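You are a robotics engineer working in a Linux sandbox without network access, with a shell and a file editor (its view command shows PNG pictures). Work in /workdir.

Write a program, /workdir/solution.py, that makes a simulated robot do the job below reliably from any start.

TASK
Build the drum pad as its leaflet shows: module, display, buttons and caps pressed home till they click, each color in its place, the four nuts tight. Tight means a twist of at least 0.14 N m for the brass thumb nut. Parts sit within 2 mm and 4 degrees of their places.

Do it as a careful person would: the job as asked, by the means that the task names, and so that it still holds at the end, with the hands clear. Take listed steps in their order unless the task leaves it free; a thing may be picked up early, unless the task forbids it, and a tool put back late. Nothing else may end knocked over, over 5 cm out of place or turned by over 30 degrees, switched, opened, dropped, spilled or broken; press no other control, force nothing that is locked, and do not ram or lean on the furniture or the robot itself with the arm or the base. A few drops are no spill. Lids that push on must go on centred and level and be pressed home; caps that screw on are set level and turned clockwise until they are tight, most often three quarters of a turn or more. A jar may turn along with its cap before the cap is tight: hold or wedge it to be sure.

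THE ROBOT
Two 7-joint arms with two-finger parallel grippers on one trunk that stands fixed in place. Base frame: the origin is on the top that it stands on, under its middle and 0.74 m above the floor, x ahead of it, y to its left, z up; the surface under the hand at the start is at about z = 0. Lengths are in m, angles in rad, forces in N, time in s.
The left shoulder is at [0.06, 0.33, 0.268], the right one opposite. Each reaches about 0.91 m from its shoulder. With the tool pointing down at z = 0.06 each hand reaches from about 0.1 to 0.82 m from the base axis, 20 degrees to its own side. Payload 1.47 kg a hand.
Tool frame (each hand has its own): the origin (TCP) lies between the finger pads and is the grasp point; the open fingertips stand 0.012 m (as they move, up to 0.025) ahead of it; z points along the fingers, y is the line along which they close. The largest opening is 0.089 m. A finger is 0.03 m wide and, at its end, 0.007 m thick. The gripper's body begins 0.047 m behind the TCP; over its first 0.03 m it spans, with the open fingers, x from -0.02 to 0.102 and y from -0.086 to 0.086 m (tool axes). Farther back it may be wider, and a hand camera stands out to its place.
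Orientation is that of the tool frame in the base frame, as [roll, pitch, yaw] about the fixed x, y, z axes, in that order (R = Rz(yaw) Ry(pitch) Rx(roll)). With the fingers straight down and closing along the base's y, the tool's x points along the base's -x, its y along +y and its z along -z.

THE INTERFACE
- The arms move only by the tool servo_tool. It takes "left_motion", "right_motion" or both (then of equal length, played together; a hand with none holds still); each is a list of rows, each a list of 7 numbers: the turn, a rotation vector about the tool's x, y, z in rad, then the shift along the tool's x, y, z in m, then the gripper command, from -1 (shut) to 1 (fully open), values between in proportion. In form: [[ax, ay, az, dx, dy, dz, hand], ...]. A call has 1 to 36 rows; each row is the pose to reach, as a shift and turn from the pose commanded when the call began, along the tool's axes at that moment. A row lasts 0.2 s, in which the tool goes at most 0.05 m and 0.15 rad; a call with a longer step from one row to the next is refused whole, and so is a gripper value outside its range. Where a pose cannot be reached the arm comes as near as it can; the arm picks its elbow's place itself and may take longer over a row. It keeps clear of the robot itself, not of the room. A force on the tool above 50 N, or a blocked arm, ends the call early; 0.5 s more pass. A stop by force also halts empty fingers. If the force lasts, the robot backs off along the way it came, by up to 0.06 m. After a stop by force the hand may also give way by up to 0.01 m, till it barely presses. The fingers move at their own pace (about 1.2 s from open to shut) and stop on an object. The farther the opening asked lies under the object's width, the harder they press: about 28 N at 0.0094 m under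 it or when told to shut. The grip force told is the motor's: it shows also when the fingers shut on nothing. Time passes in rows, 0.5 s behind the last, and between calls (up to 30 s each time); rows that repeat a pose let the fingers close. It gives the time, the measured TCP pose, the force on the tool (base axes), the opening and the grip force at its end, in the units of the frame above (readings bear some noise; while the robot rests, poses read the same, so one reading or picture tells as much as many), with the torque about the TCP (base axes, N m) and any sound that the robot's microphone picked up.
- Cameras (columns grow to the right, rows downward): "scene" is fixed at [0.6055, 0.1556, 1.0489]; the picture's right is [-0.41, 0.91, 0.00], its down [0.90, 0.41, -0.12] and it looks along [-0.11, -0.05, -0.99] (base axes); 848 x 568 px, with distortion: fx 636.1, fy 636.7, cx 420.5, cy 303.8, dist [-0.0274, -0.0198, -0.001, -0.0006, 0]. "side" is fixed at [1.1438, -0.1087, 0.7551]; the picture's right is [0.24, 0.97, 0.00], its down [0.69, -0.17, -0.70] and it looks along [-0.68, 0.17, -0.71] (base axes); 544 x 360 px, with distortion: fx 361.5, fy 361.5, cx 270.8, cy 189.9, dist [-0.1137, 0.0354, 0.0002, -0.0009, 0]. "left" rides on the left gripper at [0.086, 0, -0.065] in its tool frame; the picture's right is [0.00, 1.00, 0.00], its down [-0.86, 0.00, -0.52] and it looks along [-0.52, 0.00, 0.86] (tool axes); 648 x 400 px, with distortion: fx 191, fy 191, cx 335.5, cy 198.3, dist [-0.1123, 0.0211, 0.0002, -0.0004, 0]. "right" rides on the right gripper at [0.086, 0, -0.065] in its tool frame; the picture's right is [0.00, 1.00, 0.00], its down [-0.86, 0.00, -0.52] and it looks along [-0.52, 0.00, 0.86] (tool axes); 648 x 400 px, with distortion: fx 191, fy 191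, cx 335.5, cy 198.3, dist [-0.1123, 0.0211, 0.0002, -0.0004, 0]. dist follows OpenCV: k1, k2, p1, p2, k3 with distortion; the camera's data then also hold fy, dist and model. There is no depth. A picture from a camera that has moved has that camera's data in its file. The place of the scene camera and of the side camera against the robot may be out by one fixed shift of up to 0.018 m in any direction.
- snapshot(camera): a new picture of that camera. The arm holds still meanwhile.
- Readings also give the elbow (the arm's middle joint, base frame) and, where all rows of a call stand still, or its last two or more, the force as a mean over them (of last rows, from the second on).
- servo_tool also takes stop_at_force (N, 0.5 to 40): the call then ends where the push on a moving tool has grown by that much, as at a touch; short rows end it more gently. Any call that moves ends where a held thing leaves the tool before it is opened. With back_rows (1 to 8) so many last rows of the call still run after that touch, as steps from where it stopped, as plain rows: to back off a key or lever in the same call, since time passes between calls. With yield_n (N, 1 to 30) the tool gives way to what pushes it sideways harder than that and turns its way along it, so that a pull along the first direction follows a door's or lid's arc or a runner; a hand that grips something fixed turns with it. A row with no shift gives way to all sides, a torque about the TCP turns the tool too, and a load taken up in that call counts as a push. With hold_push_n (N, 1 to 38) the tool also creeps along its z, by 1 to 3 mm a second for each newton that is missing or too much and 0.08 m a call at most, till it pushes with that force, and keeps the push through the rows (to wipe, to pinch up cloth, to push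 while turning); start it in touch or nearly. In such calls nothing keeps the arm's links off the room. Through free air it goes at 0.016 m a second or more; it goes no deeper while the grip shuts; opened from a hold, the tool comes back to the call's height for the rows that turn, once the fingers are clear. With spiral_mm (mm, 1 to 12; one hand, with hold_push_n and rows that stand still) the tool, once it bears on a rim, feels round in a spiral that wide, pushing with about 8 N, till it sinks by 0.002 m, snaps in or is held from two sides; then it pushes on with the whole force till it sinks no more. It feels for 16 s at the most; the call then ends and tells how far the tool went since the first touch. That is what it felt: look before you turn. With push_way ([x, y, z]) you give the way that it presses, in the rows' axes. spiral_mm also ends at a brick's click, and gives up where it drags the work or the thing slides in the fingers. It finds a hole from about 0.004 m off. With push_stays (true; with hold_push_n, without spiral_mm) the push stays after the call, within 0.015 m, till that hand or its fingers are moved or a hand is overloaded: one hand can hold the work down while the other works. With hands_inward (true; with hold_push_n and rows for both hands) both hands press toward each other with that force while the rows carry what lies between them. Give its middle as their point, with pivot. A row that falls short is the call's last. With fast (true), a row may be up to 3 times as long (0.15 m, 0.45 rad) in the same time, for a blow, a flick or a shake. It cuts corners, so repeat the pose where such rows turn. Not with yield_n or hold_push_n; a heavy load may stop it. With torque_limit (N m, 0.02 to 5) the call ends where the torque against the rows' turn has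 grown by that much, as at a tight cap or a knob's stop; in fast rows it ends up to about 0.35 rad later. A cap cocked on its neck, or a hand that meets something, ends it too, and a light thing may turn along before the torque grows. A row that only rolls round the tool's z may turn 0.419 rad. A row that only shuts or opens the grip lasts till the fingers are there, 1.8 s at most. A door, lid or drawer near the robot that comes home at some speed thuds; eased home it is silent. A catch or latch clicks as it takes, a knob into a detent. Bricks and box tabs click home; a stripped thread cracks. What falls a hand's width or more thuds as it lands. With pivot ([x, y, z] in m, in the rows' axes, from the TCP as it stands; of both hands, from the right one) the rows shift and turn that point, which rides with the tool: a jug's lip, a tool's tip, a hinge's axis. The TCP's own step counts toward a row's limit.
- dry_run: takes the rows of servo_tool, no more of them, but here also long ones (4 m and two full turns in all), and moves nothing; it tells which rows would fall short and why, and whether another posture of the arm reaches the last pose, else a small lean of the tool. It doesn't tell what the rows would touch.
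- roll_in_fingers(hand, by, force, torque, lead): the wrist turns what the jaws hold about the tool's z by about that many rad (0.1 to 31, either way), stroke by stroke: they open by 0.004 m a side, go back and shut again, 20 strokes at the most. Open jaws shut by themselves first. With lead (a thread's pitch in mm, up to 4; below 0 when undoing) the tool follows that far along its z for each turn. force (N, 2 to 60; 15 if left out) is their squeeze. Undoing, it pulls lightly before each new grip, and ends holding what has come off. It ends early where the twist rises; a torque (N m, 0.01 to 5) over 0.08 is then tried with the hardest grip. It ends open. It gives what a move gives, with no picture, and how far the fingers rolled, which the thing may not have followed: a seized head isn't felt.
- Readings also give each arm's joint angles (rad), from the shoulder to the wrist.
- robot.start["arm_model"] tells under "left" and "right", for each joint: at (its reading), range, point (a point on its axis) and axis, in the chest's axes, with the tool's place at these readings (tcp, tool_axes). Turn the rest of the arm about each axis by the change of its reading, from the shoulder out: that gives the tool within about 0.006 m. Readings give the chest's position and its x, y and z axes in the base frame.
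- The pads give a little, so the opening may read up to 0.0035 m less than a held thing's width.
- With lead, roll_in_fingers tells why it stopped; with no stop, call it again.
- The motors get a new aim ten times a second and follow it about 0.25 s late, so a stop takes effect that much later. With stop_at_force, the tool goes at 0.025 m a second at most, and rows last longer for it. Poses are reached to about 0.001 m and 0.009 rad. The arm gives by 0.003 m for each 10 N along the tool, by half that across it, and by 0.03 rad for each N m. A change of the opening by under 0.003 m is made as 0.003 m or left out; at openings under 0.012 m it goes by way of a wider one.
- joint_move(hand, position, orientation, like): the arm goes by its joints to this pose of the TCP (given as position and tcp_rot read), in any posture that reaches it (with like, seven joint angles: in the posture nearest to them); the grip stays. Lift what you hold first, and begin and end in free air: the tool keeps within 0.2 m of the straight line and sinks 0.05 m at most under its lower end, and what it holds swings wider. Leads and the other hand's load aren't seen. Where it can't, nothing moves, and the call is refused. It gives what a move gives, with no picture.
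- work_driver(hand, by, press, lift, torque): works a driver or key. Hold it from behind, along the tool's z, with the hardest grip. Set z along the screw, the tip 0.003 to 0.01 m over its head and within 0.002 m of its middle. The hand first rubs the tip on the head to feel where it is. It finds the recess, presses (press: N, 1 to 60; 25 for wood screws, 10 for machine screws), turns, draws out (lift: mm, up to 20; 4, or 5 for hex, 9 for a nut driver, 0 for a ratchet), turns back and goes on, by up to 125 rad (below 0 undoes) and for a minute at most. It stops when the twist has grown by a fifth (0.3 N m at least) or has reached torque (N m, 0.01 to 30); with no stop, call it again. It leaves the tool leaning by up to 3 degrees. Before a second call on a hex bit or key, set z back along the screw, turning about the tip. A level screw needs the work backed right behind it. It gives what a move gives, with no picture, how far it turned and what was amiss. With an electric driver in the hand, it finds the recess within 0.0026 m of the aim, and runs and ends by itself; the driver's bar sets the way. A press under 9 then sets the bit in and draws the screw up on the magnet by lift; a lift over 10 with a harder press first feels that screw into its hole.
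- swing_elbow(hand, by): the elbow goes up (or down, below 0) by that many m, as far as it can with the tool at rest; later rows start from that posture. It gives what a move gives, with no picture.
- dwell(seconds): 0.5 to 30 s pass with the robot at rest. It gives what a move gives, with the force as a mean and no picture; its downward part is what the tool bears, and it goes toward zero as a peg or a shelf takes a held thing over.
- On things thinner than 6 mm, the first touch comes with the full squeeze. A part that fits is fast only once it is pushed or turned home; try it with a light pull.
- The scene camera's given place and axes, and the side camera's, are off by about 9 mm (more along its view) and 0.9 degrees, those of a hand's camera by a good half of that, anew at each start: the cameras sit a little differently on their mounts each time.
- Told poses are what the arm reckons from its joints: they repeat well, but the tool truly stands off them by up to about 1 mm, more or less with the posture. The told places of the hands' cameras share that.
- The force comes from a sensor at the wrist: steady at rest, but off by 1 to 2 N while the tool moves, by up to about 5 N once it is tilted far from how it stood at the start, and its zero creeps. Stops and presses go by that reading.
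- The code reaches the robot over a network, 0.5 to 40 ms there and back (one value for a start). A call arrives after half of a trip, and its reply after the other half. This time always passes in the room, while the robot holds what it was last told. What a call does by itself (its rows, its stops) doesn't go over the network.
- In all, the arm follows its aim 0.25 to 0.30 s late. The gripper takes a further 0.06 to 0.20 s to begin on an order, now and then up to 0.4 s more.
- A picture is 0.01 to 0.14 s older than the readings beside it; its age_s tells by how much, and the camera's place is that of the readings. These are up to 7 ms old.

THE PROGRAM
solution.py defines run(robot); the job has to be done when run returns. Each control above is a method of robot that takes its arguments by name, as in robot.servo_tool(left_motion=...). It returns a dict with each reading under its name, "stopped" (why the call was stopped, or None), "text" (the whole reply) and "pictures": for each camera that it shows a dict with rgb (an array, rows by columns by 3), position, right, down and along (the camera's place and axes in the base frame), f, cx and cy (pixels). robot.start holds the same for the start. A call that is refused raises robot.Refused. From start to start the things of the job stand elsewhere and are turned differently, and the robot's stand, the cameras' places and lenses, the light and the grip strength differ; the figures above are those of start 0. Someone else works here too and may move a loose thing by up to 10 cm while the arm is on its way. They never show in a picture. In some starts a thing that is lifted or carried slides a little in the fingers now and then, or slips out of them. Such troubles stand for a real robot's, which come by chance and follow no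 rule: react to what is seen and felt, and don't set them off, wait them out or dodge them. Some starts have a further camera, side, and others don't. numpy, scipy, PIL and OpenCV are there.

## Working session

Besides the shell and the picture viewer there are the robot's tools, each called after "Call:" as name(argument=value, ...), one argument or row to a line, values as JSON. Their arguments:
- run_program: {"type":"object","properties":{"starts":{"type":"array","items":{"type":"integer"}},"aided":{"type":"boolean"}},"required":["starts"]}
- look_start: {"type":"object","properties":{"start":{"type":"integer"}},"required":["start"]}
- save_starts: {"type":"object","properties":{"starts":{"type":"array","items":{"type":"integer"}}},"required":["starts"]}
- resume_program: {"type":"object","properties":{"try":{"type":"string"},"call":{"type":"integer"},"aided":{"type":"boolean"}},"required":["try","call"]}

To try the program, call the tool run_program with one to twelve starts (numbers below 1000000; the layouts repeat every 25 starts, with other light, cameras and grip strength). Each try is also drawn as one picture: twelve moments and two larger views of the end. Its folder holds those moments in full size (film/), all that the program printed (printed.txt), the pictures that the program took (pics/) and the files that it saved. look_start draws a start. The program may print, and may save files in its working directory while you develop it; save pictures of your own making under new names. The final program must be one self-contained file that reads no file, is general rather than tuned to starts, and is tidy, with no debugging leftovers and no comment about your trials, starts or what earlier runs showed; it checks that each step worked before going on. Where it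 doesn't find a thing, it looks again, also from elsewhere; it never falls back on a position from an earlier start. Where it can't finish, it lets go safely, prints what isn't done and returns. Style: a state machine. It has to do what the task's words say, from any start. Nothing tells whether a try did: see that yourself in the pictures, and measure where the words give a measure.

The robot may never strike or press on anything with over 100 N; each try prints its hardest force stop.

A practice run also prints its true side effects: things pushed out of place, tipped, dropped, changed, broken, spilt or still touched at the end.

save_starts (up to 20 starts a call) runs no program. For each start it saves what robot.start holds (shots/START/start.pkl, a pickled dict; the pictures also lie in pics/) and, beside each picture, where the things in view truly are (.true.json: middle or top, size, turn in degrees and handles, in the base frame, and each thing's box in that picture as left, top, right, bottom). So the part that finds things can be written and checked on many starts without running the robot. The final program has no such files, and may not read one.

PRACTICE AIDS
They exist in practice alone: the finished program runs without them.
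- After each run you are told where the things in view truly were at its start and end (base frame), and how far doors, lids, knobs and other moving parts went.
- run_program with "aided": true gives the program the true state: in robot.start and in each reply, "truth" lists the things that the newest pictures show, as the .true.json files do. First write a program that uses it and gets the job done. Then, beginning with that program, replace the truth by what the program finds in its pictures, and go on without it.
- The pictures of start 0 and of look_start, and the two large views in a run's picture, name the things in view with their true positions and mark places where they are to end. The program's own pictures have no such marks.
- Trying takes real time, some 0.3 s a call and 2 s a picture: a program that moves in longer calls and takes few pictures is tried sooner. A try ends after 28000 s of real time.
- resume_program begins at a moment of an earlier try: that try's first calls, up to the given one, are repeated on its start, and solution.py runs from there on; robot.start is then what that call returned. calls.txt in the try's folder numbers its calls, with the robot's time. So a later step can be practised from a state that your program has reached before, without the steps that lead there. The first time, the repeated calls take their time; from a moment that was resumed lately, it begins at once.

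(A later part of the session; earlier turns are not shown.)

View /workdir/v/a.png

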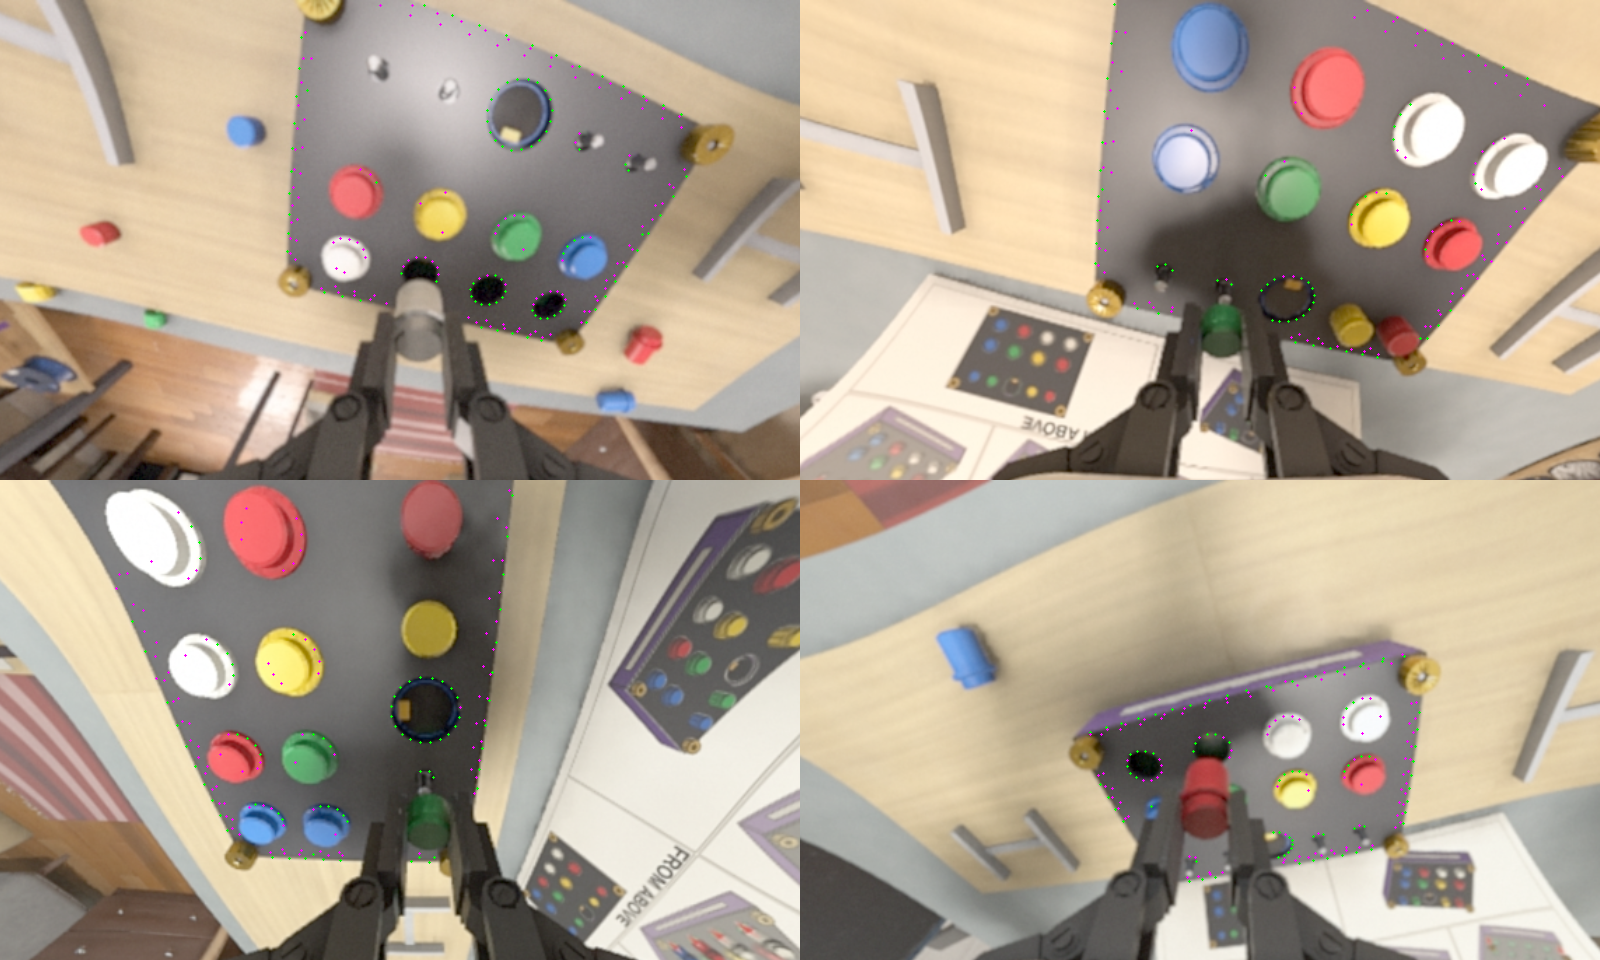

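```bash
cd /workdir; for s in 50 51 52 53 54 55 56 57 58 59; do echo == $s; ./lg 18 $s | awk '/fit_part the slate/{f=1} /take_panel the plate/{f=0} f' | grep 'in_fingers\|held\|board\|height\|part sc' | head -9 | cut -c1-120; done
```

```text
== 50
 in_fingers [ -0. -14.5]
 held [-0.14 -0. 24.58] [ 0. -0. -14.44] ERR [ 0.08 -0.02 -0.12] tilt 0.3/1 yaw 13.59
 board ERR [ -0.43 0.34 -20. ] tilt 0.0/0 yaw 0.02
 height 11.0 clicked False xy [ 0.9 -1.16]
 in_fingers [-0.3 22.8]
 part sc 0.63 lead 0.10 tilt 0 l FIT c3.2 pick(l0 r0) put(l0 R0.50) ERR [0.23 0.24 0.01] tilt 0.0/0 yaw 1.50
 in_fingers [-0.3 -8.2]
 held [-0.15 -0.02 25.15] [ 0. -0. -8.27] ERR [ 0.59 -0.24 -0.09] tilt 0.2/0 yaw 9.28
 board ERR [ -0.35 0.45 -20. ] tilt 0.0/0 yaw -0.04
== 51
 in_fingers [-0.3 1.2]
 held [-0.83 0.01 25.19] [ 0. -0. 1.24] ERR [-2.04 -0.11 -0.2 ] tilt 0.0/0 yaw -1.15
 board ERR [ -0.75 0.11 -20. ] tilt 0.0/0 yaw 0.13
 height -0.5 clicked True xy [-0.83 -0.28]
== 52
 in_fingers [ 0. -3.8]
 held [-0.47 0.02 25.18] [ 0. 0.01 -3.84] ERR [-0.42 0.25 0.11] tilt 0.2/0 yaw 0.74
 board ERR [ 0.34 -0. -20. ] tilt 0.0/0 yaw 0.13
 height -0.8 clicked True xy [-0.13 -0.2 ]
== 53
 in_fingers [ 0.1 -0.5]
 held [ 0.22 -0. 24.69] [-0. -0. -0.47] ERR [ 0.93 -0.79 0. ] tilt 0.2/0 yaw 0.47
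 board ERR [ 0.67 -0.56 -20. ] tilt 0.0/0 yaw -0.07
 height 6.3 clicked True xy [-0.09 0.27]
== 54
 in_fingers [-0.3 1.9]
 held [-0.22 0.01 24.8 ] [-0. -0. 1.85] ERR [-0.28 0.85 0.11] tilt 0.2/0 yaw -3.59
 board ERR [ 0.14 1.44 -20. ] tilt 0.0/0 yaw 0.07
 height 10.6 clicked False xy [ 1.27 -0.67]
 in_fingers [-0.2 -5.1]
 held [-0.42 -0.01 24.79] [-0. -0.01 -3.2 ] ERR [0.08 0.47 0.21] tilt 0.4/1 yaw 1.18
 board ERR [ 0.75 1.05 -20. ] tilt 0.0/0 yaw 0.13
 height -0.4 clicked True xy [0.48 0.36]
== 55
 in_fingers [-0.3 -4.9]
 held [-0.28 -0.02 24.68] [ 0. -0. -4.83] ERR [ 0.19 -0.43 -0.11] tilt 0.0/0 yaw 2.56
 board ERR [ 0.54 -0.61 -20. ] tilt 0.0/0 yaw -0.08
 height 10.0 clicked False xy [ 1.83 -1.15]
 in_fingers [-0.4 10.2]
 held [-0.64 0.01 24.69] [-0. 0.01 5.36] ERR [ 0.8 -0.81 -0.21] tilt 0.1/1 yaw -8.38
 board ERR [ 0.64 -0.42 -20. ] tilt 0.0/0 yaw -0.08
 height 11.1 clicked False xy [ 2. -1.6]
 part sc 0.46 lead 0.03 tilt 0 r FIT c3.4 pick(l0 r0) put(l0 R0.43) ERR [ 0.26 -0.16 -0.01] tilt 0.0/0 yaw -1.39
== 56
 in_fingers [ 0.4 -0.2]
 held [ 0.53 0. 24.8 ] [0. 0. 0.34] ERR [-0.07 0.38 0.5 ] tilt 0.3/0 yaw -1.12
 board ERR [ -0.44 0.3 -20. ] tilt 0.0/0 yaw 0.18
 height 0.8 clicked False xy [ 0.32 -0.15]
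== 57
 in_fingers [-0.3 -1.1]
 held [-0.44 0. 25.39] [-0. 0. -1.04] ERR [-0.59 0.52 -0.2 ] tilt 0.1/0 yaw -0.63
 board ERR [ -0.31 0.96 -20. ] tilt 0.0/0 yaw 0.23
 height -0.3 clicked True xy [ 0.19 -0.08]
== 58
 in_fingers [-0.2 1.9]
 held [ 0.37 0.01 25.54] [ 0. -0. 1.93] ERR [-0.46 0.14 -0.52] tilt 0.3/0 yaw -0.87
 board ERR [ -0.24 -0.37 -20. ] tilt 0.0/0 yaw 0.12
 height -0.6 clicked True xy [-0.09 -0.21]
== 59
 in_fingers [-0.3 -4.4]
 held [-0.42 -0.01 24.75] [-0.01 -0. -4.49] ERR [-0.15 0.33 -0.22] tilt 0.1/0 yaw 2.54
 board ERR [ -0.16 0.56 -20. ] tilt 0.0/0 yaw -0.02
 height -0.4 clicked True xy [-0.07 0.81]
```

```bash
cd /workdir; ./lg 18 54 108 150 | grep -v 'fit_edges' | cut -c1-100
```

```text
 #108 159.7 l n4 [ 432.9 -109.9 71.8] w29.9 F [0.7, 0.1, 1.4] Tz 0.0 {saf: 4} {row 4: F was asked; t
 #109 160.4 l n1 [ 433. -109.9 71.5] w29.9 F [0.5, -0.2, 4.8] Tz -0.02 
 #110 161.2 l n1 [ 433.2 -110.3 71.5] w29.9 F [-1.2, 2.4, 9.8] Tz -0.1 
 #111 161.9 l n1 [ 433.2 -110.4 71.5] w29.9 F [-1.9, 3.3, 11.4] Tz -0.04 
 #112 162.7 l n1 [ 433.2 -110.4 71.5] w29.9 F [-2.2, 2.5, 12.6] Tz -0.04 
 #113 163.4 l n1 [ 433.2 -110.4 71.5] w29.9 F [-1.3, 2.6, 13.8] Tz -0.08 
 #114 164.2 l n1 [ 432.5 -109.7 71.7] w29.9 F [1.3, 0.0, 0.7] Tz 0.0 
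 pressed calls 7 over floor 8.9 False
 #115 165.1 l n1 [ 432.7 -109.9 75.1] w29.9 F [0.1, -0.2, 0.0] Tz 0.0 
 #116 165.9 l n1 [ 431.8 -107.8 75.2] w29.9 F [-0.1, -0.3, -0.2] Tz 0.01 
 #117 166.6 l n1 [ 432.7 -109.1 74.2] w29.9 F [0.1, 0.0, 0.1] Tz 0.01 
 #118 167.9 l n4 [ 432.9 -109.7 71.7] w29.9 F [0.0, 0.0, 0.6] Tz 0.0 {saf: 4} {row 4: F was asked; t
 #119 168.6 l n1 [ 433.1 -109.5 71.6] w29.9 F [-0.8, 0.9, 5.0] Tz -0.02 
 #120 169.4 l n1 [ 433.8 -110.3 71.6] w29.9 F [-2.2, 1.8, 9.8] Tz -0.07 
 #121 170.1 l n1 [ 433.7 -110.3 71.6] w29.9 F [-1.8, 1.4, 10.7] Tz -0.07 
 #122 170.9 l n1 [ 433.7 -110.3 71.6] w29.9 F [-2.3, 2.2, 12.5] Tz -0.08 
 #123 171.7 l n1 [ 433.7 -110.3 71.5] w29.9 F [-1.8, 2.5, 13.7] Tz -0.1 
 #124 172.4 l n1 [ 433.5 -109.6 71.7] w29.9 F [-0.1, -0.6, 0.4] Tz 0.0 
 pressed calls 7 over floor 8.9 False
 #125 173.2 l n1 [ 433.4 -109.3 74.4] w29.9 F [-0.1, 0.0, -0.2] Tz 0.0 
 #126 173.9 l n1 [ 434.7 -108.3 75.6] w29.9 F [0.0, -0.1, -0.4] Tz 0.0 
 #127 174.7 l n1 [ 434.6 -109.5 74.5] w29.9 F [0.1, 0.1, -0.3] Tz 0.0 
 #128 175.9 l n4 [ 434.5 -109.9 71.9] w29.9 F [-0.3, 0.0, 0.1] Tz 0.01 {saf: 4} {row 3: F was asked;
 #129 176.6 l n1 [ 433.9 -110.3 71.5] w29.9 F [-1.7, 0.9, 4.3] Tz -0.01 
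 #130 177.4 l n1 [ 434. -110.3 71.5] w29.9 F [-2.9, 2.6, 8.2] Tz -0.05 
 #131 178.1 l n1 [ 433.9 -110.4 71.5] w29.9 F [-2.8, 3.7, 11.2] Tz -0.07 
 #132 178.9 l n1 [ 433.9 -110.4 71.5] w29.9 F [-2.9, 2.8, 12.3] Tz -0.07 
 #133 179.6 l n1 [ 433.8 -110.4 71.5] w29.9 F [-1.4, 2.0, 11.4] Tz -0.08 
 #134 180.4 l n1 [ 433.8 -110.4 71.5] w29.9 F [-1.9, 2.7, 13.3] Tz -0.09 
 #135 181.2 l n1 [ 433.3 -109.8 71.5] w29.9 F [0.2, -0.2, -0.2] Tz 0.0 
 pressed calls 8 over floor 8.7 False
 #136 181.9 l n1 [ 433.2 -109.9 75.4] w29.9 F [0.0, -0.1, -0.2] Tz 0.0 
 #137 182.7 l n1 [ 433.3 -110. 75.4] w29.9 F [-0.1, 0.0, -0.1] Tz 0.0 
 #138 183.4 l n1 [ 434.4 -111.3 75.3] w29.9 F [0.0, -0.2, -0.3] Tz 0.01 
 #139 184.2 l n1 [ 434. -110.3 73.9] w29.9 F [0.1, 0.3, -0.5] Tz 0.01 
 #140 184.9 l n1 [ 434.1 -111.3 72.8] w29.9 F [0.2, -0.1, -0.4] Tz 0.01 
 #141 186.0 l n4 [ 434. -111.2 71.6] w29.9 F [0.2, 0.1, 0.2] Tz 0.0 {saf: 4} {row 3: F was asked; th
 #142 186.8 l n1 [ 434.4 -111.7 71.7] w29.9 F [-1.0, 2.2, 5.5] Tz -0.02 
 #143 187.5 l n1 [ 434.4 -111.7 71.7] w29.9 F [-2.2, 2.5, 8.6] Tz -0.01 
 #144 188.3 l n1 [ 434.3 -111.7 71.7] w29.9 F [-2.0, 3.5, 11.5] Tz -0.03 
 #145 189.0 l n1 [ 434.3 -111.7 71.7] w29.9 F [-2.0, 2.3, 12.5] Tz 0.0 
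 #146 189.8 l n1 [ 434.3 -111.7 71.7] w29.9 F [-2.0, 2.3, 12.5] Tz 0.0 
 #147 190.5 l n1 [ 434.2 -111.4 71.6] w29.9 F [-1.2, 1.3, 12.6] Tz -0.03 
 #148 191.3 l n1 [ 434.2 -111.4 71.6] w29.9 F [-1.7, 1.9, 14.4] Tz -0.03 
 #149 192.1 l n1 [ 434.2 -111.3 71.6] w29.9 F [-0.2, 0.5, 0.5] Tz 0.0 
 pressed calls 9 over floor 8.8 False
 #150 192.8 l n1 [ 434.2 -111.3 75.6] w29.9 F [0.1, -0.1, 0.0] Tz 0.0 
```

```bash
cd /workdir && wc src/*.py
```

```text
  208   856  6770 src/a_geometry.py
  235  1762 11801 src/b_kit.py
  230  1364 11046 src/c_view.py
  241  1309 11773 src/d_arm.py
  267  1695 12795 src/e_parts.py
  198  1200 10473 src/f_bench.py
  260  1854 14842 src/g_plan.py
  395  1853 17587 src/h_job.py
 2034 11893 97087 total
```

```bash
cd /workdir && cat src/h_job.py
```

```text
# ------------------------------------------------------------------------------------------------
# The job
# ------------------------------------------------------------------------------------------------

PATIENCE = 8
LOOKING = 0.056
TIGHT = 0.23
STROKE = 2.8
THREAD = 0.9 * MM
RUN_DOWN = 24
HANGING = 0.026
FIRM = 32
HARDEST = 47
HOPS = [np.r_[[np.zeros(3)], ring(0, 0, 0, radius, count)[:, :3]] for radius, count in ((1.3, 6), (2.5, 10))]


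class Job:
    """The state machine. Each state is a method that returns the next; None ends the job."""

    def __init__(self, robot):
        self.robot = robot
        self.arms = [Arm(robot, side) for side in ("right", "left")]
        self.arm, self.todo, self.doubtful = self.arms[0], list(STEPS), []
        self.planner = self.bench = self.scene_camera = None
        self.part = self.plan = self.held = self.place = self.seat = None
        self.width = 0.0
        self.setbacks = self.moves = self.tries = self.states = 0

    def run(self):
        state = self.survey
        while state:
            self.states += 1
            try:
                state = state()
            except (Setback, self.robot.Refused) as trouble:
                print(f"Setback with {self.step}: {trouble}.")
                self.setbacks += 1
                state = self.recover if self.setbacks < PATIENCE + 6 else None
        left = self.doubtful + self.todo
        print("Not done: " + ", ".join(map(str, left)) + "." if left else "All done.")

    @property
    def step(self):
        return self.todo[0] if self.todo else "the last move"

    # Helpers

    def travel(self, goal, opening=None):
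        """Takes the working arm to goal, over everything and with what it holds."""
        arm, load, pace = self.arm, np.zeros((0, 3)), BRISK
        if self.held and self.step.kind in PANELS:
            load, pace = self.held(box_points(*PANELS[self.step.kind].blocks[0], 0.02)), STEADY
        elif self.held:
            load, pace = self.part.at(self.held).skin, CARRYING
        arm.grip = arm.grip if opening is None else opening
        direct = arm.aim.near(goal, 0.012, 0.15)
        arm.follow([goal] if direct else self.planner.route(arm, goal, load) if self.planner
                   else list(arm.arc(goal)), goal, pace)
        if self.emptied():
            raise Setback("it left the fingers")

    def emptied(self):
        """Whether the fingers have lost what they held."""
        return self.held and self.arm.opening < self.width - 5 * MM

    def park(self):
        if not self.arm.pose.near(self.arm.home, 0.01, 0.05):
            self.travel(self.arm.home, FULL_OPENING)
            self.arm.unwind()

    def use(self, arm):
        if arm is not self.arm:
            self.park()
            self.arm = arm

    def view_from(self, pose, opening=LOOKING):
        """A list of the view from that pose; it is empty if there is no pose."""
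        if pose is None:
            return []
        with contextlib.suppress(FellShort):
            self.travel(pose, opening)
        return [self.arm.look()]

    def scene_view(self):
        for arm in self.arms:
            self.use(arm)
        self.park()
        return View(self.robot.snapshot(camera="scene")["pictures"]["scene"])

    def own_panel(self):
        """The loose panel on the working arm's side, and that side of the mat."""
        return ("plate", -1) if self.arm.side == "right" else ("board", 1)

    def views_over(self, point, height, turns):
        yaws = self.arm.azimuth(point) + np.array(turns) * DEG
        return [view for yaw in yaws for view in self.view_from(
            self.planner.viewpoint(self.arm, point, height, yaw=yaw), FULL_OPENING)]

    def views_along_mat(self, v):
        points = self.bench.mat([(self.own_panel()[1] * u, v, MAT) for u in (0.36, 0.21, 0.06)])
        return [view for point in points for view in self.views_over(point, 0.21, [0])]

    def find(self, views, centre, radius, lost=False):
        """Brings the map up to date around centre. Gives the nearest part for this step there."""
        views = [self.bench.paint(view) for view in views]
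        found = self.bench.find_parts(views, centre, radius, self.step.colour if lost else None)
        self.bench.renew(found, views, centre, radius, [(s.kind, s.colour) for s in self.todo])
        return min((part for part in self.wanted() if part in found),
                   key=lambda part: apart(part.pose.p, centre), default=None)

    def wanted(self):
        return [part for part in self.bench.loose
                if (part.kind, part.colour) == (self.step.kind, self.step.colour)]

    def take(self, pose):
        """Comes down on the thing at that pose as planned and closes the fingers on it."""
        arm, plan = self.arm, self.plan
        self.travel(plan.pick.raised(HOVER), plan.opening)
        arm.settle(plan.pick, 0.8 * MM)
        arm.lower(arm.pose.p[2] - plan.pick.p[2], 6, SLOW)
        if arm.pose.p[2] > plan.pick.p[2] + 2 * MM:
            raise Setback("the fingers met something on their way down")
        arm.open_to(0)
        self.width, held = plan.opening - 2 * GAP, plan.pick.inverse() * pose
        if not -4.5 * MM < arm.opening - self.width < 1.5 * MM:
            arm.open_to(max(plan.opening, arm.opening + GAP))
            raise Setback("the fingers didn't close on it as they should")
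        self.held = held.shifted(arm.pose.local(plan.pick.p) * [1, 0, 1])
        self.place = self.bench.case.inverse() * plan.put * held
        self.tries, arm.clicked = 0, False

    def height(self):
        """How far what is held stands above its seat."""
        return (self.arm.pose * self.held).p[2] - self.seat.p[2]

    def lower_in(self):
        """Lowers what is held into its seat, trying around the place if need be. True if it went in."""
        arm, fit, panel = self.arm, FITS[self.step.kind], self.step.kind in PANELS
        home = self.seat * self.held.inverse()
        firm = fit.probe if panel or self.step.kind == "nut" else FIRM
        for hop in HOPS[self.tries]:
            goal = home.shifted(home.R @ hop)
            arm.move(goal.at_height(arm.aim.p[2]))
            if self.height() > fit.entry + 8 * MM:
                arm.lower(self.height() - fit.entry - 5 * MM, 5, SLOW)
            arm.settle(goal, angle=0.004 if panel else 0.012)
            arm.press(lambda z: firm if z < home.p[2] + fit.mouth else fit.probe, home.p[2] - 2 * MM)
            if arm.clicked or self.height() < fit.mouth:
                return True
            arm.lift(max(fit.entry - self.height(), 0) + 4 * MM)
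        self.tries += 1
        if self.tries == len(HOPS):
            raise Setback("it doesn't go in")
        return False

    def let_go(self):
        self.held = None
        self.arm.open_to(self.width + 2 * GAP)

    def put_down(self, depth):
        """Lowers what is held by depth or till it touches, and leaves it there. Gives its pose."""
        if not self.arm.lower(depth - 7 * MM, 4, SLOW):
            self.arm.lower(7 * MM, 4)
        pose = self.arm.pose * self.held
        self.let_go()
        self.arm.lift(HOVER)
        return pose

    def done(self, sure=True):
        """Leaves the step behind, with the hand clear of it."""
        self.arm.lift(0.035)
        if not sure:
            self.doubtful.append(self.step)
        if self.step.kind not in PANELS:
            self.bench.fitted.append(self.part.at(self.place))
        self.todo.pop(0)
        self.setbacks = self.moves = self.states = 0
        self.part = None
        return self.choose

    # States: finding things

    def survey(self):
        """Finds the panels, calibrates both hands' cameras on them and maps the parts."""
        scene = self.scene_view()
        rough, panels, views = search_kit(scene), {}, [scene]
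        self.bench = Bench(rough, search_leaflet(scene, rough["case"]))
        self.planner = Planner(self.bench, self.arms)
        for arm in self.arms:
            self.use(arm)
            name, side = self.own_panel()
            own = self.views_over(rough[name].p, 0.2, [70 * side, -70 * side])
            along = self.views_along_mat(-0.17)
            case = self.views_over(rough["case"]((0.05 * side, 0, 0)), 0.2, [60, -60])
            shown = [name] * len(own) + [None] * len(along) + ["case"] * len(case)
            found, misfit = calibrate(arm, own + along + case, shown, rough)
            if misfit > 0.8 or not {name, "case"} <= set(found):
                raise Setback(f"the {arm.side} camera's pictures don't agree")
            off = panels.setdefault("case", found["case"]).p - found["case"].p
            arm.bias, panels[name] = arm.bias + off, found[name].shifted(off)
            views += own + along + case
        align_scene(scene, rough, panels)
        self.bench = Bench(panels, search_leaflet(scene, panels["case"]))
        self.planner = Planner(self.bench, self.arms)
        self.scene_camera = scene.told
        self.find(views, self.bench.case.p, 0.62)
        return self.choose

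    def choose(self):
        if not self.todo or self.setbacks > PATIENCE or self.states > 90:
            return self.finish
        if self.step.kind in PANELS:
            return self.take_panel
        if self.part not in self.wanted():
            self.part = min(self.wanted(), key=lambda part: part.pose.tilt - part.score, default=None)
        return self.inspect if self.part else self.search

    def search(self):
        """Looks over the whole mat again for a part that is missing."""
        scene = self.scene_view()
        scene.told = self.scene_camera
        if self.step.kind in PANELS:
            self.bench.find_again(self.step.kind, scene)
            return self.choose
        views = [scene]
        for arm in self.arms:
            self.use(arm)
            views += self.views_along_mat(-0.17) + self.views_along_mat(0.02)
        if not self.find(views, self.bench.case.p, 0.62, lost=True):
            raise Setback("it is nowhere to be seen")
        return self.choose

    def inspect(self):
        """Looks at the part from two sides or more, and plans what to do with it."""
        point = self.part.pose.p
        plan = self.planner.for_part(self.part, self.step, self.moves)
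        self.use(plan.arm if plan else min(self.arms, key=lambda a: abs(apart(point, a.shoulder) - 0.45)))
        viewpoint = functools.partial(self.planner.viewpoint, self.arm)
        above = plan.pick.raised(HOVER) if plan else viewpoint(point, 0.17)
        views = self.view_from(viewpoint(point, 0.17, unlike=[above(MOUNT.p)] if above else []))
        views += self.view_from(above)
        self.bench.loose.remove(self.part)
        self.part = self.find(views, point, 0.07, lost=True)
        if not self.part:
            for _ in range(2):
                views += self.view_from(viewpoint(point, 0.22, unlike=[v.camera.p for v in views]))
            self.part = self.find(views[-2:], point, 0.16, lost=True)
            return self.choose
        if self.part.lead < 0.05 and self.part.kind in ("nut", "cap"):
            for way in (1, -1):
                side = way * level(heading(self.part.pose.axis))
                views += self.view_from(viewpoint(self.part.pose.p, 0.13, side=side))
            self.part = self.find(views, self.part.pose.p, 0.03, lost=True)
        self.plan = self.part and self.planner.for_part(self.part, self.step, self.moves)
        if not self.plan:
            self.part = None
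            raise Setback("there is no way to take it")
        return self.take_part if self.plan.arm is self.arm or plan is self.plan else self.choose

    # States: the board and the plate

    def take_panel(self):
        """Looks at the case from where the panel will hang over it, then takes the panel."""
        name = self.step.kind
        for look_at in ("case", name, None):
            self.plan = self.planner.for_panel(self.step)
            if not self.plan:
                raise Setback("there is no way to take it")
            self.use(self.plan.arm)
            if look_at == "case":
                view, = self.view_from(self.plan.put.raised(HANGING), self.plan.opening)
                self.seat = self.bench.locate(view, "case", LOOSE) * self.step.place
            elif look_at:
                view, = self.view_from(self.plan.pick.raised(HOVER), self.plan.opening)
                self.bench.locate(view, name)
        self.take(self.bench.panels[name])
        return self.fit_panel

    def fit_panel(self):
        """Hangs the panel over the case, sees how it sits in the fingers and lowers it."""
        arm, name = self.arm, self.step.kind
        self.travel((self.seat * self.held.inverse()).raised(HANGING))
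        pose, share = fit_edges(PANELS[name].edges, arm.pose * self.held, [arm.look()], LOOSE,
                                (8, 5, 3, 2, 1.5, 1.2))
        if share < 0.45:
            raise Setback("it doesn't show as it should in the fingers")
        self.held = arm.pose.inverse() * pose
        if not self.lower_in():
            return self.fit_panel
        self.let_go()
        self.bench.mounted[name] = self.step.place
        self.bench.update()
        return self.done()

    # States: the small parts

    def take_part(self):
        pose = self.part.pose
        self.take(Pose.flat(pose.p, pose.yaw) if self.plan.final else pose)
        self.bench.loose.remove(self.part)
        return self.fit_part if self.plan.final else self.set_down

    def set_down(self):
        """Puts the part on a free spot of the mat, turned as planned."""
        self.travel(self.plan.put.raised(HOVER))
        pose = self.put_down(HOVER + MM)
        if pose.tilt < 35 * DEG:
            pose = Pose.flat(pose.p, pose.yaw).at_height(MAT + self.part.shape.height / 2)
        self.part = self.part.at(pose)
        self.bench.loose.append(self.part)
        self.moves += 1
        return self.choose

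    def fit_part(self):
        """Holds the part over its seat, sees both in one picture and lowers it in."""
        arm, fit = self.arm, FITS[self.step.kind]
        self.travel((self.bench.case * self.place * self.held.inverse()).raised(0.08 - fit.foot))
        view = self.bench.paint(arm.look())
        expected, self.held = self.held, in_fingers(self.part.at(self.held), view)
        if not self.held.near(expected, 2.2 * MM, 0.3):
            raise Setback("it has slid in the fingers")
        view.hide(arm.pose(self.part.at(self.held).skin))
        self.bench.locate(view)
        self.seat = self.bench.case * self.place
        if not self.lower_in():
            return self.fit_part
        self.let_go()
        return self.screw if self.step.kind == "nut" else self.press

    def press(self):
        """Presses the part home with the shut fingers, unless it has clicked already."""
        arm = self.arm
        top = self.seat.p[2] + self.part.shape.height / 2 + tip_lead(0)
        for _ in range(2):
            if not arm.clicked:
                arm.move(Pose(self.seat.p, arm.aim.R).at_height(top + 0.01))
                arm.open_to(0)
                arm.press(lambda z: HARDEST, top - 3 * MM)
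        return self.done(arm.clicked)

    def screw(self):
        """Runs the nut down stroke by stroke, till a slow stroke confirms that it is tight."""
        arm, turned, snug = self.arm, 0, False
        lowest = self.seat.p[2] - self.part.shape.height / 2 + 2.5 * MM + tip_lead(self.width)
        for _ in range(16):
            first = min(max(arm.twist, 1 - STROKE), STROKE) if snug else STROKE
            arm.roll_to(first)
            arm.open_to(0)
            if arm.opening < self.width - 5 * MM:
                raise Setback("it isn't on its stud")
            stopped = arm.roll_to(*((first - 1, 0.1) if snug else [-STROKE]), torque_limit=TIGHT)
            turned += first - arm.twist
            sinking = THREAD * (first - arm.twist) / (2 * np.pi)
            arm.open_to(self.plan.opening)
            if stopped and snug and turned > RUN_DOWN:
                return self.done()
            snug = stopped and not snug
            arm.move(arm.aim.at_height(max(arm.aim.p[2] - sinking, lowest)))
        return self.done(sure=False)

    # States: trouble and the end

    def recover(self):
        """Gets the hand clear, puts down what it still holds, or looks for what it has lost."""
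        arm = self.arm
        arm.aim = arm.pose
        arm.play([arm.aim] * 2)
        lost = self.emptied()
        if lost:
            self.held = None
        arm.lift(max(0.12 - arm.aim.p[2], 0.01))
        if self.setbacks > PATIENCE + 2 or self.setbacks > PATIENCE and not self.held:
            return self.finish
        if self.held and self.step.kind in PANELS:
            self.travel((self.bench.panels[self.step.kind] * self.held.inverse()).raised(HOVER))
            self.put_down(HOVER + 3 * MM)
        elif self.held:
            self.plan = self.planner.set_aside(arm, self.part.at(self.held), self.width + 2 * GAP)
            if not self.plan:
                raise Setback("there is no room to put it down")
            return self.set_down
        self.park()
        return self.survey if not self.scene_camera else self.search if lost else self.choose

    def finish(self):
        """Lowers what is still held till it touches, lets go and takes both hands away."""
        if self.held:
            self.put_down(self.arm.aim.p[2])
        for arm in self.arms:
            self.use(arm)
        self.park()


def run(robot):
    Job(robot).run()
```

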